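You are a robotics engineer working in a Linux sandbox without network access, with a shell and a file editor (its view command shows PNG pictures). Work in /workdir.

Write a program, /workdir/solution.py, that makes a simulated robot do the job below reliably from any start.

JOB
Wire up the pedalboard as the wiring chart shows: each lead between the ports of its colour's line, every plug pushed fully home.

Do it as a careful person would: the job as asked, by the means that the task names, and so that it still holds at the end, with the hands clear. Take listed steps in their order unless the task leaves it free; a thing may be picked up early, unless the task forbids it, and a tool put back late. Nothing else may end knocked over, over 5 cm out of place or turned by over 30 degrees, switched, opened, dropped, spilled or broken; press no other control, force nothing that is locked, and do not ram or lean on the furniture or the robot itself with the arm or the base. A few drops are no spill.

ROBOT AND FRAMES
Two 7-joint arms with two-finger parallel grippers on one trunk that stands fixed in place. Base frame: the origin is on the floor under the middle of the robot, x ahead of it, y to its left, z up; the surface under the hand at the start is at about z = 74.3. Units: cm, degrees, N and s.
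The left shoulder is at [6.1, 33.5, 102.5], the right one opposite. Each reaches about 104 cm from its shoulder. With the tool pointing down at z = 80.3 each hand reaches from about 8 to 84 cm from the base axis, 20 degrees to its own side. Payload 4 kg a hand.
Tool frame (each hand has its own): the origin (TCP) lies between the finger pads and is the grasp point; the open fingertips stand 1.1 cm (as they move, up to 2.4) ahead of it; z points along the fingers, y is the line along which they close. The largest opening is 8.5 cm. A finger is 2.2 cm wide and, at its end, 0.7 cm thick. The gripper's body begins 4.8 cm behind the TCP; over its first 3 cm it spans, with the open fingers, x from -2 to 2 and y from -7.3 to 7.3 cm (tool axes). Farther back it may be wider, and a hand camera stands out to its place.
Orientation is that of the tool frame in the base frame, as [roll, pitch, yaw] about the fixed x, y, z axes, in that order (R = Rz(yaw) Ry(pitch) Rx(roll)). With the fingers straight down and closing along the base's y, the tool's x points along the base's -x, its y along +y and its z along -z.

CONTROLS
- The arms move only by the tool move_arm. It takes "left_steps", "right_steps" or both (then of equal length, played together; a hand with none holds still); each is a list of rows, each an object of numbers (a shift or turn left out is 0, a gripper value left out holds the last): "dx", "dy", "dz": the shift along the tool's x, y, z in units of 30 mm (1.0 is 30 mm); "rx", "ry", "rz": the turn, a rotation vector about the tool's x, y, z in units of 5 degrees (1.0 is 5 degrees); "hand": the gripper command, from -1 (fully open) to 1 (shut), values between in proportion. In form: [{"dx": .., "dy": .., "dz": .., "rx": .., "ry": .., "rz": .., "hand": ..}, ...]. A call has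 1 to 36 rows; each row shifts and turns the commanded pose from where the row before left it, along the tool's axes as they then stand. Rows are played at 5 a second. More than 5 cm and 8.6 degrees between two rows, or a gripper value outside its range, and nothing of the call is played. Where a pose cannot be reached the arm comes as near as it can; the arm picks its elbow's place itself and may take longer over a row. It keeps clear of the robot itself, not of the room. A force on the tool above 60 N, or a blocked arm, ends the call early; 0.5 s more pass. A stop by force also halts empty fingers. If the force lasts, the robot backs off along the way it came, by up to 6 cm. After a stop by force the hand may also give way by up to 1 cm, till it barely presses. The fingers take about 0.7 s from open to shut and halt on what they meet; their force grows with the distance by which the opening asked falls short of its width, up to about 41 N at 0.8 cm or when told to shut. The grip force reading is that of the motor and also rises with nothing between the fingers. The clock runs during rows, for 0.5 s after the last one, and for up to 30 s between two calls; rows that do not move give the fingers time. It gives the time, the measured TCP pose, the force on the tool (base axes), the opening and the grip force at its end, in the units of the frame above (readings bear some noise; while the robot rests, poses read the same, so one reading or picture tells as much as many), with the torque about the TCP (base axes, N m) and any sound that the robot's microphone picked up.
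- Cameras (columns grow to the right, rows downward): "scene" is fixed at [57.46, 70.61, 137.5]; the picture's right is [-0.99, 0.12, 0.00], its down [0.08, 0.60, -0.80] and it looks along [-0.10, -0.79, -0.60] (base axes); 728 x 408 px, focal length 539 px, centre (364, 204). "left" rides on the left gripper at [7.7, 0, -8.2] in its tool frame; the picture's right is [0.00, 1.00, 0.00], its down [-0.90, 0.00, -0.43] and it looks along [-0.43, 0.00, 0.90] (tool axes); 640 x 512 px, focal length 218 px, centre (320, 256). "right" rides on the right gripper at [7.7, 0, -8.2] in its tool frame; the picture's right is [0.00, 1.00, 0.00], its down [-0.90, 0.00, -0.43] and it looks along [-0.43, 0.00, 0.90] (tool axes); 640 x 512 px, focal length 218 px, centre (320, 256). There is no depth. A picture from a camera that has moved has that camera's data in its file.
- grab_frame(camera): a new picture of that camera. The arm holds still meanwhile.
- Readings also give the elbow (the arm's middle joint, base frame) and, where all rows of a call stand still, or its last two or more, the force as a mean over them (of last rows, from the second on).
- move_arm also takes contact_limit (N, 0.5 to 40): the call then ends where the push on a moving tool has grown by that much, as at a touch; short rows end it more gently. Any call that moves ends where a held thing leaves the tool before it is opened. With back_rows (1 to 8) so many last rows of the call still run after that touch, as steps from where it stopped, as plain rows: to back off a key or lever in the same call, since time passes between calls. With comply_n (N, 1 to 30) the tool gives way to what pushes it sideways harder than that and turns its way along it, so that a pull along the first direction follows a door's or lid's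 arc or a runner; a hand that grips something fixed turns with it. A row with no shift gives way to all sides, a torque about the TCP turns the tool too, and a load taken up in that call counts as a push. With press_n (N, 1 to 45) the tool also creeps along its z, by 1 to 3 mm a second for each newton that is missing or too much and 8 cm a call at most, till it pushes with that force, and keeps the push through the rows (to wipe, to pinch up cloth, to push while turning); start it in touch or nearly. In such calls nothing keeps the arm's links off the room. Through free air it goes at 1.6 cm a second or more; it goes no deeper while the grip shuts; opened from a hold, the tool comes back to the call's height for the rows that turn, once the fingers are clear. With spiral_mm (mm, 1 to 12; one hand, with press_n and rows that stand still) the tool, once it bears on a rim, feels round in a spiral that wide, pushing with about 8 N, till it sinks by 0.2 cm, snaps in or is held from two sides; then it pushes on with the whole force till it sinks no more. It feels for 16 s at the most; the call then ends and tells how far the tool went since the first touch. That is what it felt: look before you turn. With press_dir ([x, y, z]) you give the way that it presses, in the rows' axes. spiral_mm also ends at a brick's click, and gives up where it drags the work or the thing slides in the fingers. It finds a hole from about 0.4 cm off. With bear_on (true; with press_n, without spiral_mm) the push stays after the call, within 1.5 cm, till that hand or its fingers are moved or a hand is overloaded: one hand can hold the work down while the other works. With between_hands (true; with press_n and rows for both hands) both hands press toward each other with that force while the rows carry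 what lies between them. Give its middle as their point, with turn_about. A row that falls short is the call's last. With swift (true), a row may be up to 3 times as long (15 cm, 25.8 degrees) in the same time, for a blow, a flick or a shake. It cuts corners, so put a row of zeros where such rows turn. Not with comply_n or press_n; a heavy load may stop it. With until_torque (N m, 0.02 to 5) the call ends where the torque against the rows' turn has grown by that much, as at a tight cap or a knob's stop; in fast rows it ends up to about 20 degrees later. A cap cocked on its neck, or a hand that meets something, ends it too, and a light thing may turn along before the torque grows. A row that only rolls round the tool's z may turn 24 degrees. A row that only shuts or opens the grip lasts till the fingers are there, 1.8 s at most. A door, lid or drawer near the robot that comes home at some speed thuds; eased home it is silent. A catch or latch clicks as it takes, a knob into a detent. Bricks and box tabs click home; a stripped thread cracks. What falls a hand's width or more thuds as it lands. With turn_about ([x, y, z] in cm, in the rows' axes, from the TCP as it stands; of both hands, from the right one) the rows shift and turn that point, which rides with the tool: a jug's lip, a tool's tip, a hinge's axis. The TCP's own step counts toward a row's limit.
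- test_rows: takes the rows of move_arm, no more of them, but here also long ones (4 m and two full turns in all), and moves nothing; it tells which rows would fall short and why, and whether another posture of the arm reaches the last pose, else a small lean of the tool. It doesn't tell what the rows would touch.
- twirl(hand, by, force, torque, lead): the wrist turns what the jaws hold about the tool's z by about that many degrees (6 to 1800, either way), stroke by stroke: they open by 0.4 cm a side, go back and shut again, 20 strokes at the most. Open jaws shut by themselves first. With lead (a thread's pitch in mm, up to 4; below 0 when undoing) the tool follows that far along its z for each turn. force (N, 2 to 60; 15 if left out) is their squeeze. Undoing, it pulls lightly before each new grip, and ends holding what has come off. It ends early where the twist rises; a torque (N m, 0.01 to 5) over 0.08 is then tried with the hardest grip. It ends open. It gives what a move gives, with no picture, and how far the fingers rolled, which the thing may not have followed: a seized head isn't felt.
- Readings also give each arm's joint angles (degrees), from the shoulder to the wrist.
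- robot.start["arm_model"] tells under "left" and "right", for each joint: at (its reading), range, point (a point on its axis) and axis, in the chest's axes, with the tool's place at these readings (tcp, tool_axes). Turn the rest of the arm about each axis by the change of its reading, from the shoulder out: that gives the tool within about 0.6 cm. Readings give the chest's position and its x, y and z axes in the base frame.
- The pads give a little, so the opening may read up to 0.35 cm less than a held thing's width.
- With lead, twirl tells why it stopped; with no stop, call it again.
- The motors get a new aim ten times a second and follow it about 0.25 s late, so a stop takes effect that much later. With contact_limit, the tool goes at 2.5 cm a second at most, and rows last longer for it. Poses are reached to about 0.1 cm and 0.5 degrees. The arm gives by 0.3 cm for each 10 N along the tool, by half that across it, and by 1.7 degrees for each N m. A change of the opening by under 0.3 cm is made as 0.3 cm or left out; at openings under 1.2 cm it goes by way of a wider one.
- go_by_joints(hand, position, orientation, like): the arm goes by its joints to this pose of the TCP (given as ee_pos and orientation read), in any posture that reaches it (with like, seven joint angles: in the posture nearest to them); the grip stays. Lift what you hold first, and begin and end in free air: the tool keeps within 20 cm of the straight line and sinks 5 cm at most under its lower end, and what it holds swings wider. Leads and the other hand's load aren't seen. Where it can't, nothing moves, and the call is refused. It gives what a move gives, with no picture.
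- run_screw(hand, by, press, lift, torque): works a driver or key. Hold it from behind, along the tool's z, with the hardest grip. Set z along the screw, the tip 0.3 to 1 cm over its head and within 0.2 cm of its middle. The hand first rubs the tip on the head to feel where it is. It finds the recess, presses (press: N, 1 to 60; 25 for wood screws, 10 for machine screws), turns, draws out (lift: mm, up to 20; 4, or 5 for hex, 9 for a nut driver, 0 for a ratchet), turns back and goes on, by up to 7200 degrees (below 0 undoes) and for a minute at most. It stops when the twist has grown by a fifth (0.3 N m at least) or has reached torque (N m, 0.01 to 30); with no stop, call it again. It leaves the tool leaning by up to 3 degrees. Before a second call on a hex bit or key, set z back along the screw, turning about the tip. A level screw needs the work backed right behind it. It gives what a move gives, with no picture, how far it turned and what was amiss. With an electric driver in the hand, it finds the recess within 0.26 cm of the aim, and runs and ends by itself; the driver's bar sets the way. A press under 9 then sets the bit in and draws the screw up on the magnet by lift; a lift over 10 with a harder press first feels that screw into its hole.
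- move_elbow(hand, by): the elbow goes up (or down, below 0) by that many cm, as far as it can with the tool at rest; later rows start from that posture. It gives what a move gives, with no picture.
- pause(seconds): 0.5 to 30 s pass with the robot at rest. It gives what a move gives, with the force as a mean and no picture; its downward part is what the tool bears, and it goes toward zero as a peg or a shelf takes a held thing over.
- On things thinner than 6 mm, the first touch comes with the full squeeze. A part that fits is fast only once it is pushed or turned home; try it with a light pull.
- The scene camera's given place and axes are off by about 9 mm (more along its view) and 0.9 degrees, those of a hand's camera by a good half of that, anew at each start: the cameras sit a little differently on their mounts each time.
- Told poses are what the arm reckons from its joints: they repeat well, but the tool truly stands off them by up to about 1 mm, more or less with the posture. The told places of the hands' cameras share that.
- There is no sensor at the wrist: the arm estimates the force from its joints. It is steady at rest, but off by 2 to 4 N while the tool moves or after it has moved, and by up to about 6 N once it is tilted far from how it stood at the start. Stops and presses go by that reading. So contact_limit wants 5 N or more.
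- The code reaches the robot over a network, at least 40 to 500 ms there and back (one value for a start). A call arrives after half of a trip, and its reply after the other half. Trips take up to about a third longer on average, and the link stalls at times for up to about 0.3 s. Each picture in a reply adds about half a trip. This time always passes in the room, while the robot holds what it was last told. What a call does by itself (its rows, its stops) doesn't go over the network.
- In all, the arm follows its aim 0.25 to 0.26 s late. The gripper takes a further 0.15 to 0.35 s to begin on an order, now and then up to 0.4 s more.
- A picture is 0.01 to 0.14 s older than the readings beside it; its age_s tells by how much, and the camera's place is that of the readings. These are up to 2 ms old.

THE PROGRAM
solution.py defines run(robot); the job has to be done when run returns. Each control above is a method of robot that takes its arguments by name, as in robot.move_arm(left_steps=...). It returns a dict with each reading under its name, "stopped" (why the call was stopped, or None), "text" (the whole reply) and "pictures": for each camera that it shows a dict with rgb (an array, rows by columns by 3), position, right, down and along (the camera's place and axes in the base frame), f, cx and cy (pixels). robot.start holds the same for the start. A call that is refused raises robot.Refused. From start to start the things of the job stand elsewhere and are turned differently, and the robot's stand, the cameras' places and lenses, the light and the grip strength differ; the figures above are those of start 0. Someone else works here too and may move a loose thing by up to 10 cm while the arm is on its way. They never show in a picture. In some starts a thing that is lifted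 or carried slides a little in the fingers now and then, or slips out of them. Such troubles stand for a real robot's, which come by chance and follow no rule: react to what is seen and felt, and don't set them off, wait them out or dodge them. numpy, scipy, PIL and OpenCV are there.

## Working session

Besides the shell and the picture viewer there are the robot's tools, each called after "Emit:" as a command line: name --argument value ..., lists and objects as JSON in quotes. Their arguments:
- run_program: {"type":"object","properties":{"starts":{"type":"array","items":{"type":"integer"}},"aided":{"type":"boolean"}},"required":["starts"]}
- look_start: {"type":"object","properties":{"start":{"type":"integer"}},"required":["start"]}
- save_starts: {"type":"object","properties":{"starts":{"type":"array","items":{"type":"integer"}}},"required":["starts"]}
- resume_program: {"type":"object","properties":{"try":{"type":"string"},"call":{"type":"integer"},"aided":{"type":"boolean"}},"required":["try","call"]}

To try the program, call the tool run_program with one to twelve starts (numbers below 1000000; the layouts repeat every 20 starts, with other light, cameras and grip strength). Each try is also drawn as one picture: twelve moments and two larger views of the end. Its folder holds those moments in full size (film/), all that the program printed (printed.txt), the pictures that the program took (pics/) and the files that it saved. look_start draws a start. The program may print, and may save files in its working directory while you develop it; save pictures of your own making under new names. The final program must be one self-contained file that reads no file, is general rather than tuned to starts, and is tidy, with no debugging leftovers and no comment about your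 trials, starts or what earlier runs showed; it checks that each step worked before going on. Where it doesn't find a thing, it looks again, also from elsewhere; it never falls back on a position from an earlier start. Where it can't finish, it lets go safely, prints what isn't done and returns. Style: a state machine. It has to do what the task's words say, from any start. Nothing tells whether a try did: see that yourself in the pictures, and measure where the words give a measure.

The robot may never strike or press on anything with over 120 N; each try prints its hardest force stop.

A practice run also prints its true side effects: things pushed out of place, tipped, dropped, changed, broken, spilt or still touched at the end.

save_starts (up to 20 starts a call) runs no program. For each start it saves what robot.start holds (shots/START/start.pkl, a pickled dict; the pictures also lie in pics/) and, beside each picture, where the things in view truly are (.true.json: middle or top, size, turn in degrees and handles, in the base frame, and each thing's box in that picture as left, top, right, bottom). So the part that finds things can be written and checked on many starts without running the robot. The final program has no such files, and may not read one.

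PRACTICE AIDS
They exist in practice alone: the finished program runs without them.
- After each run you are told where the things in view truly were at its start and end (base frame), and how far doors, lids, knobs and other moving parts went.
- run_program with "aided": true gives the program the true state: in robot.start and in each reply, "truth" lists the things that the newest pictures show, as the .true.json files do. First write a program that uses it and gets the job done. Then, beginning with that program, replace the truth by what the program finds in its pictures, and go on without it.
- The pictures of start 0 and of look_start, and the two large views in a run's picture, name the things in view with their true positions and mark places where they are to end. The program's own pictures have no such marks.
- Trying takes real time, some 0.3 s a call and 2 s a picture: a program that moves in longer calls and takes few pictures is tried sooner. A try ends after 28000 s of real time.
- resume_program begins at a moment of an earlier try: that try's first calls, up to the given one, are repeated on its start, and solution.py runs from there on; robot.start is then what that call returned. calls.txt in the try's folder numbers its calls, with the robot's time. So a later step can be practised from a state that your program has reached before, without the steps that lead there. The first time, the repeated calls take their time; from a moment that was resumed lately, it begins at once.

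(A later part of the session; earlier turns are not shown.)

```bash
cd /workdir; cat src/10_base.py src/20_arm.py src/30_board.py
```

```text
"""Wire a pedalboard as its chart shows.  Units: cm, degrees, N.

The job is a state machine (class Job, at the end):

    prepare -> find_board -> calibrate -> read_chart -> survey -> choose -> aim -> pick
    pick -> carry -> line_up -> insert -> release -> survey     a plug goes into its port
    pick -> lay_down -> release -> survey                       a plug is moved to where it can be taken well
    survey -> inspect -> finish -> report                       no port is left free
    release or inspect -> press_home -> inspect                 a plug is in its port, but not home

A step that fails its check leads to recover, which lets go safely and looks at the table anew.
"""
from collections import Counter
from dataclasses import astuple, dataclass, replace
from functools import cached_property
from itertools import combinations, product

import cv2
import numpy as np
from scipy import ndimage
from scipy.optimize import least_squares
from scipy.spatial import cKDTree
from scipy.spatial.transform import Rotation

UP = np.array([0.0, 0.0, 1.0])
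SIDE = {"left": 1.0, "right": -1.0}
SURFACE = 74.3          # rough height of the table, only for the first look

# The pedalboard in its own frame: x into the devices' fronts, y to the left, z up from the ports.
PORTS = {"POWER 1": 21.7, "POWER 2": 17.3, "FUZZ IN": 11.0, "FUZZ DC": 7.0, "FUZZ OUT": 3.0,
         "ECHO IN": -3.0, "ECHO DC": -7.0, "ECHO OUT": -11.0, "AMP INPUT": -18.8, "AMP PHONES": -24.8}
PORT_HEIGHT = 4.5       # over the table
DEVICE_TOP = 2.3

TABLE_GREY = 130.0      # pictures are balanced so that the table has this level
HUES = {"red": (-2.0, 16.0, 0.55), "yellow": (50.0, 16.0, 0.55), "green": (135.0, 40.0, 0.42)}  # hue, room, saturation
COLOURS = (*HUES, "white")


class Trouble(Exception):
    """A step did not work out; the state machine decides how to go on."""


# ---------------------------------------------------------------- geometry

def unit(v):
    return np.asarray(v, float) / np.linalg.norm(v)


def direction(heading, pitch=0.0):
    h, p = np.radians([heading, pitch])
    return np.array([np.cos(h) * np.cos(p), np.sin(h) * np.cos(p), np.sin(p)])


def heading_of(v):
    return float(np.degrees(np.arctan2(v[1], v[0])))


def pitch_of(v):
    return float(np.degrees(np.arcsin(v[2])))


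def wrap(angle):
    return (angle + 180.0) % 360.0 - 180.0


FINGERS_DOWN = np.diag([-1.0, 1.0, -1.0])


@dataclass(frozen=True)
class Pose:
    """A tool pose.  Upright, its camera looks along `heading`; `lean` swings the fingers
    forward and `roll` swings them to the left."""
    pos: np.ndarray
    heading: float = 0.0
    lean: float = 0.0
    roll: float = 0.0

    @staticmethod
    def of(pos, axes):
        heading, pitch, roll = Rotation.from_matrix(axes @ FINGERS_DOWN).as_euler("ZYX", degrees=True)
        return Pose(np.array(pos, float), heading, -pitch, roll)

    @cached_property
    def axes(self):
        turn = Rotation.from_euler("ZYX", [self.heading, -self.lean, self.roll], degrees=True)
        return turn.as_matrix() @ FINGERS_DOWN

    def shifted(self, by):
        return replace(self, pos=self.pos + by)

    def at_height(self, z):
        return replace(self, pos=np.array([self.pos[0], self.pos[1], z]))

    def toward(self, other, share):
        mix = [a + share * (b - a) for a, b in zip(astuple(self), astuple(other))]
        return Pose(*mix)

    def to_base(self, points):
        return self.pos + np.asarray(points) @ self.axes.T

    def to_tool(self, points):
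        return (np.asarray(points) - self.pos) @ self.axes

    def distance(self, other):
        """Four degrees count like one centimetre."""
        angle = np.degrees(Rotation.from_matrix(self.axes.T @ other.axes).magnitude())
        return np.linalg.norm(self.pos - other.pos) + angle / 4.0


@dataclass(frozen=True)
class Board:
    """The pedalboard's frame."""
    origin: np.ndarray
    yaw: float

    @cached_property
    def axes(self):
        return np.column_stack([direction(self.yaw), direction(self.yaw + 90), UP])

    @property
    def table(self):
        return self.origin[2] - PORT_HEIGHT

    def to_base(self, points):
        return self.origin + np.asarray(points, float) @ self.axes.T

    def to_board(self, points):
        return (np.asarray(points) - self.origin) @ self.axes

    def port(self, name):
        return self.to_base([0.0, PORTS[name], 0.0])


class View:
    """One picture.  `mount` corrects the camera's told place: a shift and a turn in its own axes.
    `grey` is the colour in which this camera shows the table."""

    def __init__(self, picture, mount=np.zeros(6), grey=TABLE_GREY):
        self.picture, self.f = picture, picture["f"]
        self.centre = np.array([picture["cx"], picture["cy"]]) - 0.5
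        self.remount(mount).balance(grey)

    def balance(self, grey):
        self.rgb = np.asarray(self.picture["rgb"], np.float32) * np.float32(TABLE_GREY / grey)
        self.masks = {}
        return self

    def remount(self, mount):
        told = np.column_stack([self.picture[k] for k in ("right", "down", "along")])
        self.eye = self.picture["position"] + told @ mount[:3]
        self.axes = told @ Rotation.from_rotvec(mount[3:], degrees=True).as_matrix()
        return self

    def project(self, points):
        local = (np.asarray(points) - self.eye) @ self.axes
        depth = local[..., 2:]
        return np.where(depth > 1.0, self.centre + self.f * local[..., :2] / np.maximum(depth, 1.0), -1e4)

    def on_plane(self, pixels, point, normal):
        flat = (np.asarray(pixels) - self.centre) / self.f
        rays = np.concatenate([flat, np.ones_like(flat[..., :1])], -1) @ self.axes.T
        return self.eye + rays * (((point - self.eye) @ normal) / (rays @ normal))[..., None]

    def shows(self, points):
        """Whether the points lie in the part of the picture that the fingers leave free."""
        pixels = self.project(points)
        return ((pixels > 3.0) & (pixels < self.centre * [2.0, 1.04] - 3.0)).all(axis=-1)

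    def mask(self, colour):
        """How much each pixel looks like a lead of this colour: about 0 on the table, 1 on the lead."""
        if colour not in self.masks:
            top, low = self.rgb.max(axis=2), self.rgb.min(axis=2)
            saturation = (top - low) / (top + 20.0)
            if colour == "black":
                mask = np.clip((0.75 - top / TABLE_GREY) / 0.35, 0.0, 1.0)
            elif colour == "white":
                mask = np.log((low + 5.0) / (TABLE_GREY + 5.0)) / 0.4 - np.clip(saturation - 0.12, 0.0, None) * 6.0
                mask = np.clip(mask, -1.0, 1.5)
            else:
                hue, width, full = HUES[colour]
                off = np.abs(wrap(hue_and_saturation(self.rgb)[0] - hue))
                mask = np.clip((saturation - 0.1) / (full - 0.1), 0.0, 1.0) * np.clip((width - off) / 6.0, 0.0, 1.0)
            self.masks[colour] = mask.astype(np.float32)
        return self.masks[colour]

    def cords(self, colour):
        """Like the mask, but white counts only where it stands out from its surroundings."""
        if colour != "white":
            return self.mask(colour)
        if "ridges" not in self.masks:
            mask = self.mask(colour)
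            around = cv2.medianBlur(np.uint8(100.0 * (mask + 1.0)), 45) / 100.0 - 1.0
            self.masks["ridges"] = np.float32(np.minimum(mask - around, mask + 0.3))
        return self.masks["ridges"]

    def sample(self, points, image=None):
        """The picture's values at a grid of points in space; zero outside it."""
        return resample(self.rgb if image is None else image, self.project(points))


def resample(image, pixels):
    pixels = pixels.astype(np.float32)
    return cv2.remap(image, pixels[..., 0], pixels[..., 1], cv2.INTER_LINEAR)


def grid(origin, row_axis, col_axis, rows, cols):
    return origin + rows[:, None, None] * row_axis + cols[None, :, None] * col_axis


def flat_grid(origin, xs, ys):
    return grid(np.asarray(origin, float), *np.eye(3)[:2], xs, ys)


def hue_and_saturation(rgb):
    hsv = cv2.cvtColor(np.ascontiguousarray(rgb, np.float32) / 255.0, cv2.COLOR_RGB2HSV)
    return hsv[..., 0], hsv[..., 1] * (hsv[..., 2] > 0.14)


# ---------------------------------------------------------------- arms

UPPER_ARM, FOREARM, WRIST_TO_TCP = 42.1, 31.5, 31.0
FULL_GAP = 8.5


class Arm:
    """One arm with its gripper and camera.  `aim` follows the pose that it was last told to hold."""

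    def __init__(self, robot, name):
        self.robot, self.name, self.side = robot, name, SIDE[name]
        self.reply = robot.start
        self.mount, self.grey = np.zeros(6), TABLE_GREY
        self.shoulder = np.add(robot.start["chest position"], robot.start["arm_model"][name]["point"][1])
        self.aim = self.pose
        self.snapped = False

    def read(self, what):
        return self.reply[f"{self.name}_{what}"]

    @property
    def pose(self):
        axes = Rotation.from_euler("xyz", self.read("orientation"), degrees=True).as_matrix()
        pose = Pose.of(self.read("ee_pos"), axes)
        return replace(pose, heading=self.unwrap(pose.heading))

    @property
    def gap(self):
        return self.read("finger_gap")

    @property
    def empty(self):
        """Whether the fingers have shut on nothing."""
        return self.gap < 0.12

    def unwrap(self, heading):
        """The last joint turns outward from straight ahead; give the heading on that side of its stop."""
        return wrap(heading - 100.0 * self.side) + 100.0 * self.side

    def slack(self, pose):
        """How well the pose can be held with the elbow up; below 0 it cannot."""
        span = pose.pos - WRIST_TO_TCP * pose.axes[:, 2] - self.shoulder
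        length = np.linalg.norm(span)
        stretch = min(UPPER_ARM + FOREARM - 2.0 - length, length - 23.5)
        if stretch < 0:
            return stretch
        along = (length ** 2 + FOREARM ** 2 - UPPER_ARM ** 2) / (2 * length)
        swing = np.degrees(np.arctan2(0.7 * np.sqrt(FOREARM ** 2 - along ** 2), along))
        twist = self.side * (self.unwrap(pose.heading) - heading_of(span))
        return min(stretch, (twist + swing - 8.0) / 3.0, (325.0 - twist) / 3.0)

    def cramped(self, pose):
        """Whether the wrist would be too near the shoulder."""
        return np.linalg.norm(pose.pos - WRIST_TO_TCP * pose.axes[:, 2] - self.shoulder) < 25.0

    def within_reach(self, pose):
        """The pose, moved toward the shoulder as far as needed."""
        for _ in range(40):
            if self.slack(pose) > 1.0 or self.cramped(pose):
                break
            pose = pose.shifted([-0.3, np.sign(self.shoulder[1] - pose.pos[1]), 0.0])
        return pose

    @property
    def twisted(self):
        """Whether the shoulder has swung over into a posture that soon meets a joint's stop."""
        joints = self.read("joint angles")
        return abs(joints[0]) > 110.0 or abs(joints[2]) > 110.0 or joints[1] < 0.0

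    def park(self):
        """Rise, then go to the robot's own side, which also puts the joints in their usual posture."""
        here, side = self.aim, self.side
        rest = Pose(np.array([40.0, 55.0 * side, SURFACE + 30.0]), 60.0 * side)
        self.move(self.within_reach(Pose(here.at_height(max(here.pos[2], SURFACE + 22.0)).pos, here.heading)),
                  Pose(np.array([np.clip(here.pos[0], 40.0, 48.0), here.pos[1], rest.pos[2]]), here.heading))
        try:
            self.call("go_by_joints", hand=self.name, position=rest.pos.tolist(),
                      orientation=[180.0, 0.0, wrap(180.0 + rest.heading)],
                      like=[-40.0 * side, 18.0, 10.0 * side, 90.0, -3.0 * side, 72.0, 150.0 - 28.0 * side])
        except self.robot.Refused:
            self.move(rest)
        self.aim = self.pose

    def call(self, control, **arguments):
        self.reply = getattr(self.robot, control)(**arguments)
        self.snapped |= "snap" in str(self.reply.get("heard"))
        return self.reply["stopped"]

    def play(self, rows, **options):
        return self.call("move_arm", **{f"{self.name}_steps": rows}, **options)

    def path(self, goals, step, turn=7.8):
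        """Poses from the present aim through the goals, in straight lines."""
        path = [self.aim]
        for goal in goals:
            start, goal = path[-1], replace(goal, heading=self.unwrap(goal.heading))
            angle = np.linalg.norm([goal.heading - start.heading, goal.lean - start.lean, goal.roll - start.roll])
            count = int(np.ceil(max(np.linalg.norm(goal.pos - start.pos) / step, angle / turn, 1) - 1e-6))
            path += [start.toward(goal, (k + 1) / count) for k in range(count)]
        return path

    def move(self, *goals, step=4.5, gap=None, **options):
        """Go through the poses; gives the reason if the move was stopped."""
        path = self.path(goals, step)
        rows = [self.row(a, b) for a, b in zip(path, path[1:])]
        if gap is not None:
            rows[0]["hand"] = self.opening(gap)
        for first in range(0, len(rows), 36):
            stopped = self.play(rows[first:first + 36], **options)
            if not stopped and first + 36 < len(rows) and self.pose.distance(path[first + 36]) > 1.5:
                stopped = "it fell short"
            if stopped:
                self.aim = self.pose
                return stopped
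        self.aim = path[-1]
        return None

    def go(self, *goals, **options):
        """A move through free air, which has to arrive."""
        stopped = self.move(*goals, **options)
        error = self.pose.distance(self.aim)
        if error > 0.35:
            self.aim = self.pose
        if stopped or error > 1.5:
            raise Trouble(f"the {self.name} arm did not arrive: {stopped or 'it fell short'}")

    def touch_down(self, pose, past=0.7):
        """Lower the hand to the pose, or a little past it, till it touches; gives how far above the pose it ends."""
        down = pose.axes[:, 2]
        for _ in range(2):      # a jump in the force reading can pass for a touch
            if not self.move(pose.shifted(-0.6 * down), step=0.6, contact_limit=6.0):
                self.move(pose.shifted(past * down), step=0.1, contact_limit=5.0)
                break
        return self.pose.pos[2] - pose.pos[2]

    def let_go(self):
        self.move(self.pose)        # takes the load off
        self.set_gap(max(self.gap + 0.7, 1.3))
        self.move(self.aim.shifted(-4.0 * self.aim.axes[:, 2]), step=1.5)

    @staticmethod
    def row(start, goal):
        shift = start.to_tool(goal.pos) / 3.0
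        turn = Rotation.from_matrix(start.axes.T @ goal.axes).as_rotvec(degrees=True) / 5.0
        return dict(zip(("dx", "dy", "dz", "rx", "ry", "rz"), map(float, [*shift, *turn])))

    @staticmethod
    def opening(gap):
        return float(np.clip(1.0 - 2.0 * gap / FULL_GAP, -1.0, 1.0))

    def set_gap(self, gap):
        self.play([{"hand": self.opening(gap)}])

    def look(self, gain=1.0):
        return View(self.robot.grab_frame(camera=self.name)["pictures"][self.name], self.mount, self.grey / gain)


# ---------------------------------------------------------------- finding the board

def pedal_colours(hue, saturation):
    """Which pixels have the orange of the fuzz, and which the blue of the echo."""
    return (hue > 10) & (hue < 32) & (saturation > 0.62), (hue > 200) & (hue < 240) & (saturation > 0.4)


def rough_board(view):
    """Find the two pedals side by side, seen from above: how well they fit, and the board's frame."""
    xs, ys = np.arange(15.0, 100.0, 0.5), np.arange(-60.0, 60.0, 0.5)
    points = flat_grid((SURFACE + PORT_HEIGHT + DEVICE_TOP) * UP, xs, ys)
    masks = np.float32(pedal_colours(*hue_and_saturation(view.sample(points))))
    offsets = flat_grid(np.zeros(3), *[np.arange(-20.0, 20.1, 0.5)] * 2)
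    best = (0.0, None)
    for yaw in range(-45, 46, 2):
        local = Board(np.zeros(3), yaw).to_board(offsets)
        fits = []
        for mask, middle in zip(masks, (PORTS["FUZZ DC"], PORTS["ECHO DC"])):
            outside = np.maximum(np.abs(local[..., 0] - 4.0) - 5.0, np.abs(local[..., 1] - middle) - 5.9)
            top, rim = outside < 0, (outside > 0) & (outside < 4.0)
            fits.append(cv2.filter2D(mask, -1, np.float32(top / top.sum() - rim / rim.sum())))
        score = np.minimum(*fits) + 0.5 * np.maximum(*fits) * (np.minimum(*fits) > 0.3)
        if score.max() > best[0]:
            place = points[np.unravel_index(score.argmax(), score.shape)]
            best = (score.max(), Board(place - DEVICE_TOP * UP, float(yaw)))
    return best


def dark_spots(view, points, radius):
    """Where a plane grid of points has round dark spots of this radius."""
    cell = np.linalg.norm(points[0, 1] - points[0, 0])
    grey = cv2.GaussianBlur(view.sample(points).max(axis=2), (0, 0), 0.2 * radius / cell)
    size = int(round(1.65 * radius / cell))
    rows, cols = np.mgrid[-size:size + 1, -size:size + 1]
    reach = np.hypot(rows, cols)
    around = cv2.erode(grey, (np.abs(reach - size + 0.5) < 0.7).astype(np.uint8))
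    depth = (around - cv2.GaussianBlur(grey, (0, 0), 0.285 * radius / cell)) / (around + 15.0)
    places = np.argwhere((depth > 0.12) & (depth == ndimage.maximum_filter(depth, 2 * size + 1))).astype(float)
    for place in places:
        rim = around[int(place[0]), int(place[1])]
        for _ in range(3):
            patch = cv2.getRectSubPix(grey, reach.shape, (place[1], place[0]))
            weight = np.clip((rim - patch) / max(rim - patch.min(), 1.0) - 0.2, 1e-6, 0.45) * (reach < size - 1)
            place += np.array([(weight * rows).sum(), (weight * cols).sum()]) / weight.sum()
    return points[0, 0] + places @ (np.array([points[1, 0], points[0, 1]]) - points[0, 0])


def match_ports(view, board, span):
    """Shift the board by up to `span` till its row of ports lies on dark spots: port -> pixel."""
    face = grid(board.origin, UP, board.axes[:, 1], np.arange(-4.5, 4.5, 0.06), np.arange(-33.0, 30.0, 0.06))
    spots = view.project(dark_spots(view, face, 0.35))
    if len(spots) < 4:
        return {}
    tree = cKDTree(spots)
    ys = np.array(list(PORTS.values()))
    best = np.zeros(4)
    for reach, count, limit in ((span, 15, 7.0), (span / 4.0, 9, 3.0)):
        steps = np.linspace(-reach, reach, count)
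        tries = best + np.stack(np.meshgrid(steps[::2], steps, steps / 2.0, steps[::2] / 35.0), -1).reshape(-1, 4)
        x, y, z, slant = tries.T[:, :, None]
        local = np.stack([x + slant * ys, y + ys, z + 0.0 * ys], -1)
        miss, nearest = tree.query(view.project(board.to_base(local)), distance_upper_bound=limit)
        k = np.argmin((np.minimum(miss, limit) ** 2).sum(axis=1))
        best = tries[k]
    found = {name: spots[spot] for name, spot, off in zip(PORTS, nearest[k], miss[k]) if off < 2.5}
    return found if len(found) >= 4 else {}


def fit_board(board, sightings):
    """Fit the board's place and each camera's mount to sightings: (hand, view, port -> pixel)."""
    hands = list(SIDE)

    def unpack(p):
        return Board(board.origin + p[:3], board.yaw + p[3]), dict(zip(hands, p[4:16].reshape(2, 6)))

    def errors(p):
        moved, mounts = unpack(p)
        parts = [p[4:16] / 0.5, p[16:] / 0.04]
        for (hand, view, ports), wobble in zip(sightings, p[16:].reshape(-1, 3)):
            points = moved.to_base([[0.0, PORTS[name], 0.0] for name in ports]) + wobble
            parts.append((view.remount(mounts[hand]).project(points) - list(ports.values())).ravel() / 0.35)
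        return np.concatenate(parts)

    fit = least_squares(errors, np.zeros(16 + 3 * len(sightings)), loss="soft_l1", f_scale=1.5)
    return *unpack(fit.x), 0.35 * np.median(np.abs(errors(fit.x)[len(fit.x) - 4:]))
```

```bash
cd /workdir; cat src/40_leads.py src/50_plan.py
```

```text
# ---------------------------------------------------------------- finding the plugs

@dataclass(frozen=True)
class Kind:
    """The measures of one kind of lead."""
    radius: float       # of a plug's body
    body: float         # its length
    pin: float
    cord: float         # radius
    length: float       # of the cord
    hold: float         # how far behind the body's front the pads' middle belongs


JACK = Kind(radius=0.65, body=3.7, pin=3.0, cord=0.28, length=33.0, hold=2.45)
BARREL = Kind(radius=0.55, body=2.65, pin=0.9, cord=0.19, length=40.0, hold=1.6)
BOOT = 0.95             # the black sleeve between body and cord


@dataclass(frozen=True)
class Plug:
    colour: str
    kind: Kind
    front: np.ndarray   # where the pin leaves the body
    axis: np.ndarray
    score: float = 0.0

    def point(self, behind):
        return self.front - np.multiply.outer(behind, self.axis)

    def placed(self, middle, axis):
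        return replace(self, front=middle + axis * self.kind.body / 2.0, axis=axis)

    @property
    def middle(self):
        return self.point(self.kind.body / 2.0)

    @property
    def grip(self):
        return self.point(self.kind.hold)

    @property
    def tail(self):
        return self.point(self.kind.body + BOOT)


def table_grey(view, board):
    points = board.to_base(flat_grid(-PORT_HEIGHT * UP, np.arange(-28.0, -4.0), np.arange(-28.0, 24.0)))
    return np.median(view.sample(points, np.float32(view.picture["rgb"]))[view.shows(points)], axis=0)


def outline_scores(view, plug, middles, axes, slack):
    """How well each pose of the plug lies on the edges in the picture, give or take `slack`:
    marks up to 1 for its sides, its front, its back, its boot and its filling."""
    kind, half = plug.kind, plug.kind.body / 2.0
    rays = middles - view.eye
    distance = np.linalg.norm(rays, axis=1, keepdims=True)
    across = np.cross(axes, rays / distance)
    sine = np.maximum(np.linalg.norm(across, axis=1, keepdims=True), 0.3)
    slant = (axes * rays).sum(axis=1, keepdims=True) / distance / sine
    pixel = distance / view.f
    wide = np.maximum(slack, 0.7 * pixel)
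    long = np.minimum(wide / sine, 0.45)
    radius, end = kind.radius + 0.4 * pixel, half + 0.5 * pixel / sine      # blur makes the body look larger

    def values(along, side, colour=plug.colour):
        along, side = np.broadcast_arrays(along, side)
        points = middles[:, None] + along[..., None] * axes[:, None] + side[..., None] * (across / sine)[:, None]
        return view.sample(points, view.mask(colour))

    def step(inner, outer):
        return np.clip(inner - outer, -0.3, 1.0).mean(axis=1)

    along, sign = np.tile(np.linspace(0.3 - half, half - 0.3, 5), 2), np.repeat([-1.0, 1.0], 5)
    sides = step(values(along, sign * (radius - wide)), values(along, sign * (radius + wide)))
    edge, side = end + 0.7 * kind.radius * np.abs(slant), np.array([-0.65, 0.65]) * kind.radius
    front = step(values(edge - long, side), values(edge + long, side))
    edge, side = -end + slant * np.where(slant > 0, 0.4, kind.radius), np.array([-0.15, 0.0, 0.15])
    back = step(values(edge + long, side), values(edge - long, side))
    edge = -half - BOOT + 0.25 * slant
    boot = step(values(edge - long, side / 2.0), values(edge + long, side / 2.0))
    boot = (boot + values(edge + 0.35, side / 2.0, "black").mean(axis=1)) / 2.0
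    filling = np.clip(values(along, sign * 0.15 + 0.0 * wide) * 1.5 + 0.5 * (plug.colour == "white"), 0.0, 1.0)
    return np.stack([sides, front, back, boot, filling.mean(axis=1)], axis=1)


OUTLINE_WEIGHTS = np.array([0.4, 0.12, 0.18, 0.2, 0.1])


def fit_plug(views, plug, spread, rounds=7, slack=0.3):
    """Move the plug onto its outline in the views.  `spread` gives the room to search in:
    along it, across it, in height (cm), in heading and in pitch (degrees)."""
    random = np.random.default_rng(0)
    frame = np.array([unit(plug.axis * [1, 1, 0]), unit(np.cross(UP, plug.axis)), UP])
    angles = np.array([heading_of(plug.axis), pitch_of(plug.axis)])

    def poses(tries):
        return plug.middle + tries[:, :3] @ frame, direction(*(angles + tries[:, 3:]).T).T

    mean, cover = np.zeros(5), np.diag(np.square(spread) + 1e-9)
    for _ in range(rounds):
        tries = mean + random.standard_normal((160, 5)) @ np.linalg.cholesky(cover).T
        tries[0] = mean
        scores = sum(outline_scores(view, plug, *poses(tries), slack) for view in views) @ OUTLINE_WEIGHTS
        best = tries[np.argsort(scores - 0.002 * len(views) * np.abs(angles[1] + tries[:, 4]))[-16:]]
        mean, cover, slack = best.mean(axis=0), 1.3 * np.cov(best.T) + 0.15 * cover, 0.7 * slack
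    middle, axis = poses(mean[None])
    marks = np.mean([outline_scores(view, plug, middle, axis, 0.18)[0] for view in views], axis=0)
    score = min(marks @ OUTLINE_WEIGHTS, 0.3 + 1.2 * marks[[0, 2, 3, 4]].min())
    return replace(plug.placed(middle[0], axis[0]), score=float(score))


def slide_marks(view, plug, back, forth):
    """Shifts of the plug along its axis, and the marks of its outline at each."""
    shifts = np.arange(-back, forth, 0.02)
    middles, axes = plug.middle + np.outer(shifts, plug.axis), np.tile(plug.axis, (len(shifts), 1))
    return shifts, ndimage.gaussian_filter1d(outline_scores(view, plug, middles, axes, 0.12), 4.0, axis=0)


def protrusion_in(views, plug):
    """How far the plug stands out from where it would be when home; None if it is not in its port."""
    found = []
    for view in views:
        if view.shows(plug.point(np.array([1.0, plug.kind.body + BOOT + 1.0]))).all():
            shifts, marks = slide_marks(view, plug, plug.kind.pin, 0.5)
            marks = marks[:, [0, 2, 3, 4]]
            k = marks.sum(axis=1).argmax()
            if marks[k].min() > 0.4:
                found.append(-shifts[k])
    return float(np.median(found)) if found else None


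def plug_guesses(view, colour, kind, height, middle, size):
    """Likely poses of level plugs at this height, in a rectangle of the table."""
    cell = 0.15
    points = flat_grid([*middle[:2], height], *[np.arange(-half, half, cell) for half in size])
    mask = cv2.GaussianBlur(np.clip(view.sample(points, view.cords(colour)), 0.0, 1.0), (0, 0), 0.8)
    reach = np.hypot(*np.mgrid[-9:10, -9:10]) * cell
    core = cv2.erode(mask, (reach < 0.65 * kind.radius).astype(np.uint8))
    thick = cv2.GaussianBlur(core, (0, 0), 2.5) - ndimage.uniform_filter(mask, 35)
    peaks = (thick > 0.06) & (thick == ndimage.maximum_filter(thick, 9)) & view.shows(points)
    places = points[peaks][np.argsort(-thick[peaks])[:25]]
    axes = np.repeat(direction(np.arange(0.0, 360.0, 10.0), np.zeros(36)).T, 9, axis=0)
    shifts = np.tile(np.linspace(-1.2, 1.2, 9), 36)[:, None] * axes
    guesses = []
    for place in places:
        plug = Plug(colour, kind, place, axes[0])
        scores = outline_scores(view, plug, place + shifts, axes, 0.3) @ OUTLINE_WEIGHTS
        k = scores.argmax()
        if scores[k] > 0.4:
            guesses.append(replace(plug.placed(place + shifts[k], axes[k]), score=scores[k]))
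    return guesses


def raise_guess(views, guess, eye):
    """Move a guess toward the eye that made it, and tilt it, till the views agree on it."""
    lifts, pitches = [part.ravel() for part in np.meshgrid(np.arange(0.0, 6.0, 0.2), np.arange(-24.0, 25.0, 12.0))]
    middles = guess.middle + np.outer(lifts / (eye[2] - guess.middle[2]), eye - guess.middle)
    axes = direction(heading_of(guess.axis) + 0.0 * pitches, pitches).T
    scores = np.mean([outline_scores(view, guess, middles, axes, 0.3) for view in views], axis=0) @ OUTLINE_WEIGHTS
    k = np.argmax(scores - 0.01 * lifts - 0.001 * np.abs(pitches))
    return guess.placed(middles[k], axes[k])


def find_plugs(views, colour, kind, table, middle, size):
    """The plugs of one colour that the views agree on, best first."""
    level, found = table + kind.radius, []
    for first in views:
        for guess in plug_guesses(first, colour, kind, level, middle, size):
            seen = [view for view in views if view.shows(guess.point(np.array([0.0, kind.body + BOOT]))).all()]
            if len(seen) > 1:
                guess = raise_guess(seen, guess, first.eye)
            if seen and all(np.linalg.norm(guess.middle - other.middle) > 0.5 or other.score < 0.7 for other in found):
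                depth = float(len(seen) > 1)
                found.append(fit_plug(seen, guess, [0.25, 0.15, 0.2 * depth, 5.0, 6.0 * depth]))
    plugs = []
    for plug in sorted(found, key=lambda plug: -plug.score):
        if all(np.linalg.norm(plug.middle - other.middle) > 1.0 for other in plugs):
            plugs.append(plug)
    return plugs


def trace_cord(view, colour, start, heading, length):
    """Follow a cord over the table from a point on it: its course in steps of 1 cm."""
    image = cv2.GaussianBlur(np.clip(view.cords(colour), 0.0, 1.0), (0, 0), 1.0)
    turns = np.array([-24.0, -12.0, -5.0, 0.0, 5.0, 12.0, 24.0])
    paths = (start + np.outer([-0.3, 0.0, 0.3], direction(heading + 90.0)))[:, None]
    headings, scores, best = np.full(3, heading), np.zeros(3), (0.0, paths[1])
    for _ in range(int(length)):
        parent = np.repeat(np.arange(len(paths)), len(turns))
        turn = np.tile(turns, len(paths))
        headings = headings[parent] + turn
        steps = direction(headings, 0.0 * headings).T
        points = paths[parent, -1][:, None] + np.array([0.5, 1.0])[:, None] * steps[:, None]
        scores = scores[parent] + view.sample(points, image).mean(axis=1) - 0.25 - (turn / 60.0) ** 2
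        order = np.argsort(-scores)
        cells = np.round(np.column_stack([points[order, 1, :2] / 0.15, headings[order] / 8.0]))
        keep = order[np.sort(np.unique(cells, axis=0, return_index=True)[1])[:80]]
        paths = np.concatenate([paths[parent[keep]], points[keep, 1:]], axis=1)
        headings, scores = headings[keep], scores[keep]
        if scores[0] > best[0]:
            best = (scores[0], paths[0])
    return best[1]


def cord_piece(plug, course, behind):
    """A place on the plug's cord, described like a plug so that it can be taken like one."""
    kind = replace(plug.kind, radius=plug.kind.cord, body=0.0, pin=0.0, hold=0.0)
    return Plug(plug.colour, kind, course[behind], unit(course[behind - 2] - course[behind + 2]))


def fit_cord(views, piece):
    """Move a piece of cord sideways, up and round till it lies on the cord in every view."""
    side, lift, turn = [part.ravel() for part in np.meshgrid(
        np.arange(-1.5, 1.5, 0.05), np.arange(0.0, 2.5, 0.15), np.arange(-24.0, 25.0, 6.0))]
    middles = piece.front + np.outer(side, unit(np.cross(UP, piece.axis))) + np.outer(lift, UP)
    axes = direction(heading_of(piece.axis) + turn, 0.0 * turn).T
    points = middles[:, None] + np.linspace(-1.3, 1.3, 7)[:, None] * axes[:, None]
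    images = [cv2.GaussianBlur(np.clip(view.cords(piece.colour), 0.0, 1.0), (0, 0), 1.5) for view in views]
    scores = np.mean([view.sample(points, image).mean(axis=1) for view, image in zip(views, images)], axis=0)
    k = np.argmax(scores - 0.03 * lift - 0.02 * np.abs(side))
    return replace(piece, front=middles[k], axis=axes[k], score=float(scores[k]))


# ---------------------------------------------------------------- room for the hand

FINGERTIP = 2.39        # ahead of the TCP while the fingers are nearly shut

# What stands on the pedalboard, in its frame: x from, x to, y from, y to, top.
SOLIDS = [(-1.2, 11.0, -31.0, 26.4, -1.9), (0.0, 10.0, -12.8, 24.0, 2.4), (1.9, 10.0, -12.8, 12.9, 4.0),
          (0.0, 10.0, -28.6, -15.2, 7.5), (2.0, 10.0, -28.6, -15.2, 9.8)]


def hand_outline(gap):
    """Points on the outside of the gripper and its camera, in the tool frame."""
    half = gap / 2.0
    heights = np.arange(0.0, 12.1, 0.35)
    widths = np.interp(heights, [0.0, 0.7, 3.8, 4.6, 9.2, 12.0],
                       [half + 0.7, half + 1.3, half + 1.3, half + 3.1, 6.25 + 0.19 * gap, 4.0])
    depths = np.interp(heights, [0.0, 5.0, 7.2], [1.1, 1.2, 2.0])
    points = [(x * depth, y * width, height) for height, width, depth in zip(heights, widths, depths)
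              for x in (-1, 1) for y in (-1, -0.5, 0, 0.5, 1)]
    points += [(x, y, 10.8) for x in (-5.5, -3.5, 6.5, 8.5, 10.0) for y in (-2.0, 2.0)]
    return np.array(points) * [1.0, 1.0, -1.0] + [0.0, 0.0, FINGERTIP]


def clearance(pose, gap, board, seated=()):
    """The distance between the hand and the pedalboard with the plugs that sit in it."""
    boxes = np.array(SOLIDS + [(-5.0, 0.0, PORTS[port] - 0.7, PORTS[port] + 0.7, 0.7) for port in seated])
    x, y, z = board.to_board(pose.to_base(hand_outline(gap))).T[:, :, None]
    outside = np.stack([np.maximum(boxes[:, 0] - x, x - boxes[:, 1]),
                        np.maximum(boxes[:, 2] - y, y - boxes[:, 3]), z - boxes[:, 4]])
    return (np.linalg.norm(np.maximum(outside, 0.0), axis=0) + np.minimum(outside.max(axis=0), 0.0)).min()


def occupied(views, points, colours):
    """Which of a grid of points lie on a lead in every view that shows them."""
    shown = [view.shows(points) for view in views]
    taken = np.zeros(points.shape[:-1], bool)
    for colour in colours:
        hits = [(view.sample(points, view.cords(colour)) > 0.45) | ~seen for view, seen in zip(views, shown)]
        taken |= np.all(hits, axis=0)
    return taken & np.any(shown, axis=0)


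@dataclass(frozen=True)
class Grasp:
    """A way to take a plug or a piece of cord: the hand, its pose at the bottom, its opening."""
    arm: Arm
    plug: Plug
    pose: Pose
    gap: float
    shallow: bool       # the fingertips stay off the table, so that they pass over a thin cord

    def held(self, pose=None):
        """The plug in the tool frame, once the fingers have shut at the pose."""
        pose = pose or self.pose
        forward = -np.sign(self.plug.axis @ pose.axes[:, 0])
        return replace(self.plug, front=pose.to_tool(self.plug.front) * [1.0, 0.0, 1.0],
                       axis=np.array([-forward, 0.0, 0.0]))

    def crowding(self, views, table):
        """The area (cm2) of other cords where the fingers come down."""
        plug, heading, cell = self.plug, self.pose.heading, 0.1
        sideways = np.arange(-self.gap / 2.0 - 0.6, self.gap / 2.0 + 0.61, cell)
        bottom = np.array([*plug.grip[:2], max(plug.grip[2] - plug.kind.radius - 0.7, table)])
        floor = grid(bottom, direction(heading), direction(heading + 90.0), np.arange(-1.2, 1.21, cell), sideways)
        taken = np.zeros(floor.shape[:2], bool)
        for height in (0.25, 0.7, 1.3, 2.0, 3.0, 4.0)[2 if self.shallow else 0:]:
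            taken |= occupied(views, floor + height * UP, [other for other in COLOURS if other != plug.colour])
            if height < 1.0:
                taken |= occupied(views, floor + height * UP, [plug.colour]) & (abs(sideways) > plug.kind.radius + 0.6)
        return taken.sum() * cell ** 2


def grasp_from_above(arm, plug, gap, turn, roll, shallow):
    """`turn` is 0 with the camera over the cord and 180 with it over the pin.
    The fingers go as deep as the table under the plug lets them."""
    pose = Pose(plug.grip, arm.unwrap(heading_of(plug.axis) + turn), pitch_of(plug.axis) * (-1 if turn else 1), roll)
    past = (plug.kind.radius - (gap / 2.0 + 0.7) * abs(np.sin(np.radians(roll)))) / np.cos(np.radians(roll))
    return Grasp(arm, plug, pose.shifted((past - FINGERTIP - 0.3 * shallow) * pose.axes[:, 2]), gap, shallow)


def holding_pose(held, front, axis, roll=0.0):
    """The tool pose that puts the held plug's front and axis there."""
    axes = Pose(front, heading_of(axis) + (0.0 if held.axis[0] < 0 else 180.0), 0.0, roll).axes
    axes = Rotation.align_vectors([axis], [axes @ held.axis])[0].as_matrix() @ axes
    return Pose.of(front - axes @ held.front, axes)


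def plugging_roll(arm, held, board, port, seated):
    """The least roll with which this hand can push the held plug into the port, or None."""
    for roll in (0.0, 8.0, -8.0, 15.0, -15.0, 22.0, -22.0):
        pose = holding_pose(held, board.port(port), board.axes[:, 0], roll)
        if arm.slack(pose) > 1.0 and clearance(pose, 2.0 * held.kind.radius + 0.7, board, seated) > 0.2:
            return roll
    return None


# Parts of the table, in the pedalboard's frame: x from, x to, y from, y to.
TABLE_AREA = (-34.5, -1.2, -50.0, 28.2)
WORK_AREA = (-29.0, -7.5, -33.0, 24.0)      # where plugs are laid down
LOOP_DEPTH = 19.0       # how far a lead that is plugged in at both ends stands out from the devices


def inside(area, points):
    """How far inside the area the points of the pedalboard's frame lie; below 0 they are outside."""
    x, y = points[..., 0], points[..., 1]
    return np.minimum.reduce([x - area[0], area[1] - x, y - area[2], area[3] - y])


class Room:
    """How much room to spare a plug of one colour would have at each place of the table."""
    CELL = 0.25

    def __init__(self, views, board, colour, loops):
        """`loops` are the pairs of ports of the leads that are or will be in the way."""
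        self.board = board
        self.corner = np.array([-45.0, -50.0])
        local = flat_grid([*self.corner, -PORT_HEIGHT], *[np.arange(0.0, size, self.CELL) for size in (50.0, 95.0)])
        x, y = local[..., 0], local[..., 1]
        others = [other for other in COLOURS if other != colour]
        taken = np.any([occupied(views, board.to_base(local) + height * UP, others)
                        for height in (0.25, 0.7, 1.3, 2.0, 3.0)], axis=0)
        near, _, right, left = WORK_AREA
        taken &= (x > near - 3.0) & (x < -2.0) & (y > right - 1.5) & (y < left + 3.0)
        for ports in loops:
            taken |= (x > 2.0 - LOOP_DEPTH) & (y < PORTS[ports[0]]) & (y > PORTS[ports[1]])
        self.spare = np.minimum(ndimage.distance_transform_edt(~taken) * self.CELL - 2.2, inside(WORK_AREA, local))

    def at(self, points):
        cells = (self.board.to_board(points)[..., :2] - self.corner) / self.CELL
        return ndimage.map_coordinates(self.spare, np.moveaxis(cells, -1, 0), order=1, mode="nearest")

    def spots(self, spacing=1.5):
        near, far, right, left = WORK_AREA
        local = flat_grid(-PORT_HEIGHT * UP, np.arange(near, far, spacing), np.arange(right, left, spacing))
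        return self.board.to_base(local.reshape(-1, 3))


def dragged(plug, piece, behind, shifts):
    """Where the plug's grip ends up if its cord is taken `behind` cm from it and shifted, and whether
    that can be told: a short, stiff length of cord steers the plug, a long one only pulls it."""
    start = plug.grip
    span = np.linalg.norm((start - piece.front)[:2])
    along = shifts @ piece.axis
    sideways = shifts - np.outer(along, piece.axis)
    size = np.linalg.norm(sideways, axis=1)
    lag = np.minimum(size, min((behind + 2.0) ** 3 / 250.0, 0.7 * (behind + 2.0)))
    steered = start + shifts - sideways * (lag / np.maximum(size, 0.01))[:, None]
    steered -= np.outer(0.6 * lag ** 2 / (behind + 2.0), piece.axis)
    to_plug = (start - piece.front - shifts) * [1.0, 1.0, 0.0]
    distance = np.linalg.norm(to_plug, axis=1)
    pulled = start - np.maximum(distance - span, 0.0)[:, None] * (plug.axis + to_plug / distance[:, None]) / 2.0
    if behind < 9.0:
        return steered, along < 10.0 - behind
    return pulled, distance > span


def shoved(plug, length, start, ends):
    """Where the plug's grip ends up if a point `length` cm along its cord goes from `start` to one of `ends`."""
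    to_ends = (ends - plug.tail) * [1.0, 1.0, 0.0]
    spans = np.linalg.norm(to_ends, axis=1)
    pushed = 0.8 * np.maximum(np.linalg.norm(start - plug.tail) - spans, 0.0)
    pulled = np.maximum(spans - length, 0.0) / np.maximum(spans, 0.01)
    return plug.grip + np.outer(pushed, plug.axis) + pulled[:, None] * to_ends


def distance_to_lines(point, starts, ends):
    spans = (ends - starts)[..., :2]
    offsets = (point - starts)[..., :2]
    shares = np.clip((offsets * spans).sum(axis=-1) / np.maximum((spans ** 2).sum(axis=-1), 0.01), 0.0, 1.0)
    return np.linalg.norm(offsets - shares[..., None] * spans, axis=-1)
```

```bash
cd /workdir; cat src/55_planner.py; tail -60 runs/029_start20100/calls.txt | cut -c1-200; ls runs/029_start20100/pics | tail -30
```

```text
# ---------------------------------------------------------------- what is known, and what to do next

TRUSTED = 0.62          # least score of a plug that is really there
MOST_ROLL = {"plug": 0.0, "relay": 24.0, "tug": 8.0}    # of the hand, to keep clear of the devices when it takes hold


@dataclass(frozen=True)
class Plan:
    """Take a plug or its cord, and either plug it in or lay it down at `target`."""
    action: str
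    grasp: Grasp
    port: str           # where the plug belongs
    target: Pose = None


class Scene:
    """What is known of the pedalboard and the leads."""

    def __init__(self, board, wiring):
        self.board = board
        self.wiring = dict(sorted(wiring.items(), key=lambda lead: PORTS[lead[1][0]]))    # from right to left
        self.seated = set()             # the ports that have their plug
        self.views, self.loose = [], []

    def kind(self, colour):
        return BARREL if any(port.endswith("DC") for port in self.wiring[colour]) else JACK

    def free_ports(self, colour):
        return [port for port in self.wiring[colour] if port not in self.seated]

    def plug_in(self, port):
        """The plug that belongs in the port, as it lies when it is home."""
        colour = next(colour for colour, ports in self.wiring.items() if port in ports)
        return Plug(colour, self.kind(colour), self.board.port(port), self.board.axes[:, 0])

    def seated_plugs(self, colour):
        return [self.plug_in(port) for port in self.wiring[colour] if port in self.seated]

    def loose_plugs(self, colour, but=None):
        return [plug for plug in self.loose if plug.colour == colour and plug is not but]

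    def missing(self, colour):
        return len(self.free_ports(colour)) - len(self.loose_plugs(colour))

    def find(self, views, colour, middle, size):
        """The loose plugs of a colour in a rectangle of the table, best first."""
        def is_seated(plug):
            return any(np.linalg.norm(view.project(plug.middle) - view.project(other.middle)) < 0.05 * view.f
                       for view in views for other in self.seated_plugs(colour))

        return [plug for plug in find_plugs(views, colour, self.kind(colour), self.board.table, middle, size)
                if plug.score > TRUSTED and self.board.to_board(plug.middle)[0] < 0.0 and not is_seated(plug)]

    def add_plugs(self, views):
        for colour in filter(self.missing, self.wiring):
            for plug in self.find(views, colour, self.board.to_base([-18.0, -6.0, 0.0]), (21.0, 44.0)):
                if self.missing(colour) and all(np.linalg.norm(plug.middle - other.middle) > 1.5
                                                for other in self.loose_plugs(colour)):
                    self.loose.append(self.settled(plug, views) if self.lift(plug) < 1.0 else plug)

    def course(self, plug):
        """The way that the plug's cord takes over the table, in steps of 1 cm."""
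        view = min(self.views, key=lambda view: np.linalg.norm(view.eye - plug.tail) + 50.0 * ~view.shows(plug.tail))
        back, tail = view.on_plane(view.project([plug.middle, plug.tail]), (self.board.table + plug.kind.cord) * UP, UP)
        return trace_cord(view, plug.colour, tail, heading_of(tail - back), plug.kind.length + 3.0)

    def add_stand_ins(self):
        """A plug that cannot be seen is taken to be where the cord from its partner is lost from sight."""
        for colour in filter(self.missing, self.wiring):
            for partner in (self.loose_plugs(colour) + self.seated_plugs(colour))[:1]:
                course = self.course(partner)
                course = course[inside(TABLE_AREA, self.board.to_board(course)) > 0.0]
                if len(course) > 8:
                    axis = unit(course[-1] - course[-4])
                    self.loose.append(Plug(colour, partner.kind, course[-1] + (partner.kind.body + BOOT) * axis, axis))

    def lift(self, plug):
        """How much higher the plug is than if it lay on the table."""
        return plug.middle[2] - plug.kind.radius - self.board.table

    def settled(self, plug, views):
        """The plug, moved along the line of sight till it lies flat on the table."""
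        ray = np.mean([view.eye for view in views], axis=0) - plug.middle
        return plug.placed(plug.middle - ray * self.lift(plug) / ray[2], direction(heading_of(plug.axis)))

    def port_for(self, plug):
        """The left plug of a lead belongs in its left port."""
        ports = self.free_ports(plug.colour)
        marks = [other.middle for other in self.loose_plugs(plug.colour, but=plug)] or list(map(self.board.port, ports))
        return ports[0] if (plug.middle - np.mean(marks, axis=0)) @ self.board.axes[:, 1] > 0 else ports[-1]

    def leash(self, colour, points):
        """The distances from the boot of the lead's plug that is already home; 0 if there is none."""
        return sum((np.linalg.norm(points - plug.tail, axis=-1) for plug in self.seated_plugs(colour)[:1]),
                   np.zeros(len(points)))

    def room_for(self, colour):
        """The leads that go in before this one will take up room, too."""
        earlier = list(self.wiring)[:list(self.wiring).index(colour)]
        loops = [ports for other, ports in self.wiring.items() if other in earlier or not self.free_ports(other)]
        return Room(self.views, self.board, colour, loops)


class Planner:
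    """Chooses the next move: plug a plug in, relay it to a better place, or tug it free by its cord."""

    def __init__(self, scene, arms):
        self.scene, self.board, self.arms = scene, scene.board, arms
        self.busy = None                # the arm that is at work
        self.tried = Counter()          # how often each action has been chosen for each port
        self.misses = []                # the plans that went wrong
        self.patience = 1.0             # grows when nothing can be planned, and allows bolder moves

    def next_plan(self, busy):
        """Leads go in from right to left and right plug first, so that no loop comes to lie on a loose plug.
        Before that, plugs that lie too near the devices are drawn away from them."""
        scene, self.busy = self.scene, busy
        wishes = []
        for plug in scene.loose:
            port, x = scene.port_for(plug), self.board.to_board(plug.grip)[0]
            rank = 10.0 * list(scene.wiring).index(plug.colour) + 7.0 * (port != scene.free_ports(plug.colour)[-1])
            early = -50.0 - x if x > -7.0 and (x > -4.0 or not self.grasps("plug", plug)) else rank
            for order, action, make in ((rank, "plug", self.plug_in), (early + 3.0, "relay", self.relay),
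                                        (early + 5.0, "tug", self.tug)):
                if action == "tug" or plug.score > TRUSTED:
                    wishes.append((order + 1.5 * self.tried[action, port], make, plug))
        plans = (make(plug) for _, make, plug in sorted(wishes, key=lambda wish: wish[0]))
        plan = next(filter(None, plans), None)
        if plan:
            self.tried[plan.action, plan.port] += 1
        return plan

    def try_harder(self):
        self.misses.clear()
        self.patience *= 2.0

    def misses_near(self, action, plug):
        return [plan.grasp.arm for plan in self.misses
                if plan.action == action and np.linalg.norm((plan.grasp.plug.grip - plug.grip)[:2]) < 1.5]

    def grasps(self, action, plug, views=None, arm=None):
        """The ways to take a plug or a piece of cord for which there is room.  With `arm`, the views are
        this arm's close ones, and smaller margins will do."""
        width, missed = 2.0 * plug.kind.radius, self.misses_near(action, plug)
        slack, space, crowd = (0.3, 0.15, 0.15) if arm else (1.5, 0.35, 0.2 if action == "tug" else 0.7)
        if len(missed) > 1 or inside(TABLE_AREA, self.board.to_board(plug.grip)) < 0.0:
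            return []
        narrow = max(width + 0.6, 1.25)
        ways = [(width + 1.1, 0.0, False), *product([narrow], np.arange(0.0, MOST_ROLL[action] + 1.0, 4.0), [False])]
        for gap, roll, shallow in ways + [(narrow, 0.0, True)] * (action == "relay"):
            options = [grasp_from_above(hand, plug, gap, turn, side_roll, shallow)
                       for hand, turn, side_roll in product([arm] if arm else self.arms, (0.0, 180.0), {roll, -roll})]
            options = [grasp for grasp in options
                       if grasp.arm.slack(grasp.pose) > slack and -45.0 < grasp.pose.lean < 25.0
                       and clearance(grasp.pose, gap, self.board, self.scene.seated) > space]
            if options and (not views or options[0].crowding(views, self.board.table) < crowd * self.patience):
                return [grasp for grasp in options if grasp.arm not in missed] or options
        return []

    def awkwardness(self, grasp):
        return (0.15 * max(6.0 - grasp.arm.slack(grasp.pose), 0.0) + 0.3 * (grasp.held().axis[0] > 0)
                + 0.3 * (grasp.arm is not self.busy))

    def effort(self, grasp, port):
        """How hard it is to bring the plug to its port in this grasp; infinite if it cannot be done."""
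        held = grasp.held()
        roll = plugging_roll(grasp.arm, held, self.board, port, self.scene.seated)
        end = holding_pose(held, self.board.port(port), self.board.axes[:, 0])
        swing = abs(grasp.arm.unwrap(end.heading) - grasp.pose.heading)
        if roll is None or swing > 215.0:
            return np.inf
        return self.awkwardness(grasp) + abs(roll) / 10.0 + swing / 90.0 + 1.2 * (held.axis[0] > 0)

    def upset(self, plug, behind, start, ends):
        """The harm done at the lead's other end if its cord goes from `start`, `behind` cm from the plug, to `ends`."""
        harm = np.zeros(len(ends))
        for partner in self.scene.loose_plugs(plug.colour, but=plug):
            places = shoved(partner, plug.kind.length - behind, start, ends)
            before, after = (np.minimum(inside(WORK_AREA, self.board.to_board(p)), 0.0) for p in (partner.grip, places))
            harm += 0.05 * np.linalg.norm(places - partner.grip, axis=1) + np.maximum(before - after, 0.0)
        return harm + np.where(self.scene.leash(plug.colour, ends) > plug.kind.length - behind - 3.0, np.inf, 0.0)

    def plug_in(self, plug):
        port = self.scene.port_for(plug)
        options = [(self.effort(grasp, port), grasp) for grasp in self.grasps("plug", plug, self.scene.views)]
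        effort, grasp = min(options, key=lambda option: option[0], default=(np.inf, None))
        return Plan("plug", grasp, port) if np.isfinite(effort) else None

    def relay(self, plug):
        """Lay the plug where the other hand, or another grip, can go on with it."""
        grasps = sorted(self.grasps("relay", plug, self.scene.views), key=self.awkwardness)
        room, port = self.scene.room_for(plug.colour), self.scene.port_for(plug)
        spots = room.spots()
        distances = np.linalg.norm(spots - plug.grip, axis=1)
        costs = 0.1 * distances - np.minimum(room.at(spots), 1.5) + self.upset(plug, 0.0, plug.tail, spots)
        costs[(room.at(spots) < 0.0) | (distances < 2.5)] = np.inf
        for spot in spots[np.argsort(costs)[:min(np.isfinite(costs).sum(), 100)]]:
            for turn, grasp in product((0.0, 30.0, -30.0, 60.0, -60.0, 90.0, -90.0), grasps):
                axis = direction(heading_of(plug.axis) + turn)
                laid = replace(plug, front=spot + plug.kind.hold * axis + plug.kind.radius * UP, axis=axis)
                target = Pose(spot + FINGERTIP * UP, grasp.pose.heading + turn)
                if abs(grasp.arm.unwrap(target.heading) - target.heading) < 1.0 and grasp.arm.slack(target) > 1.0 \
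                        and room.at(np.array([laid.point(-plug.kind.pin), laid.tail])).min() > -1.5 \
                        and any(np.isfinite(self.effort(other, port)) for other in self.grasps("plug", laid)):
                    return Plan("relay", grasp, port, target)
        return None

    def tug_costs(self, plug, course, behind, shifts, room):
        """How bad each shift of the cord is, if it is taken at this point of its course."""
        scene, start = self.scene, course[behind]
        targets, lengths = start + shifts, np.linalg.norm(shifts, axis=1)
        ends, sure = dragged(plug, cord_piece(plug, course, behind), behind, shifts)
        costs = 0.1 * behind + 0.1 * lengths + self.upset(plug, behind, start, targets)
        costs -= np.minimum(room.at(ends), 1.2) + 0.3 * np.minimum(room.at(targets), 0.0)
        for other in scene.loose:
            if other.colour != plug.colour:
                passing = np.minimum(distance_to_lines(other.grip, targets, ends),
                                     distance_to_lines(other.grip, targets, course[:behind + 12][-1]))
                costs += 0.7 * np.maximum(3.0 - passing, 0.0)
        for port in scene.seated:
            for out in (6.0, 9.0, 12.0):
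                strand = self.board.port(port) - out * self.board.axes[:, 0]
                costs += 0.5 * (distance_to_lines(strand, start, targets) < 2.0)
        allowed = sure & (lengths > 2.0) & (inside(WORK_AREA, self.board.to_board(targets)) > -3.0)
        return np.where(allowed, costs, np.inf)

    def tug(self, plug):
        """Take the cord near a plug that the fingers cannot get at, and draw the plug to a free spot."""
        room, course = self.scene.room_for(plug.colour), self.scene.course(plug)
        shifts = flat_grid(np.zeros(3), *[np.arange(-16.0, 16.1, 1.0)] * 2).reshape(-1, 3)
        shifts = shifts[np.linalg.norm(shifts, axis=1) < 8.1 * self.patience]
        best = (np.inf, None)
        for behind in range(3, len(course) - 4):
            piece, costs = cord_piece(plug, course, behind), self.tug_costs(plug, course, behind, shifts, room)
            if costs.min() >= best[0]:
                continue
            for grasp in self.grasps("tug", piece, self.scene.views):
                extra = 0.15 * abs(grasp.pose.roll) + self.awkwardness(grasp)
                for k in np.argsort(costs)[:30]:
                    target = grasp.pose.shifted(shifts[k])
                    if costs[k] + extra < best[0] and grasp.arm.slack(target) > 1.0 \
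                            and clearance(target, 2.4, self.board, self.scene.seated) > 0.3:
                        best = (costs[k] + extra, Plan("tug", grasp, self.scene.port_for(plug), target))
        return best[1]
412 817.4 s move_arm
413 817.6 s grab_frame
414 819.5 s move_arm
415 819.7 s grab_frame
416 821.4 s move_arm
417 824.7 s move_arm
418 826.6 s move_arm
419 827.9 s move_arm
420 828.0 s grab_frame
421 830.2 s move_arm
422 849.6 s move_arm
423 849.8 s grab_frame
424 851.0 s move_arm
425 856.3 s move_arm
426 857.2 s move_arm
427 858.8 s move_arm
428 860.1 s move_arm
429 862.0 s move_arm
430 862.1 s grab_frame
431 864.3 s move_arm
432 864.5 s grab_frame
433 866.8 s move_arm
434 867.0 s grab_frame
435 869.1 s move_arm
436 869.4 s grab_frame
437 871.7 s move_arm
438 871.9 s grab_frame
439 874.0 s move_arm
440 874.2 s grab_frame
441 876.2 s move_arm
442 876.4 s grab_frame
443 879.2 s move_arm
444 879.4 s grab_frame
445 881.8 s move_arm
446 882.0 s grab_frame
447 885.5 s move_arm
448 885.6 s grab_frame
449 887.6 s move_arm
450 887.8 s grab_frame
451 889.5 s move_arm
452 892.8 s move_arm
453 895.4 s move_arm
454 896.9 s move_arm
455 897.1 s grab_frame
456 899.4 s move_arm
457 906.4 s move_arm
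458 906.6 s grab_frame
459 907.8 s move_arm
460 912.6 s move_arm
461 913.5 s move_arm
462 914.8 s move_arm
463 916.0 s move_arm
464 917.9 s move_arm
465 918.1 s grab_frame
466 920.2 s move_arm
467 920.4 s grab_frame
468 922.6 s move_arm
469 922.8 s grab_frame
470 924.9 s move_arm
471 929.7 s go_by_joints
484_left.json
484_left.png
486_left.json
486_left.png
488_left.json
488_left.png
490_left.json
490_left.png
492_left.json
492_left.png
494_left.json
494_left.png
496_left.json
496_left.png
498_left.json
498_left.png
500_left.json
500_left.png
502_left.json
502_left.png
507_left.json
507_left.png
510_left.json
510_left.png
518_left.json
518_left.png
520_left.json
520_left.png
522_left.json
522_left.png
```

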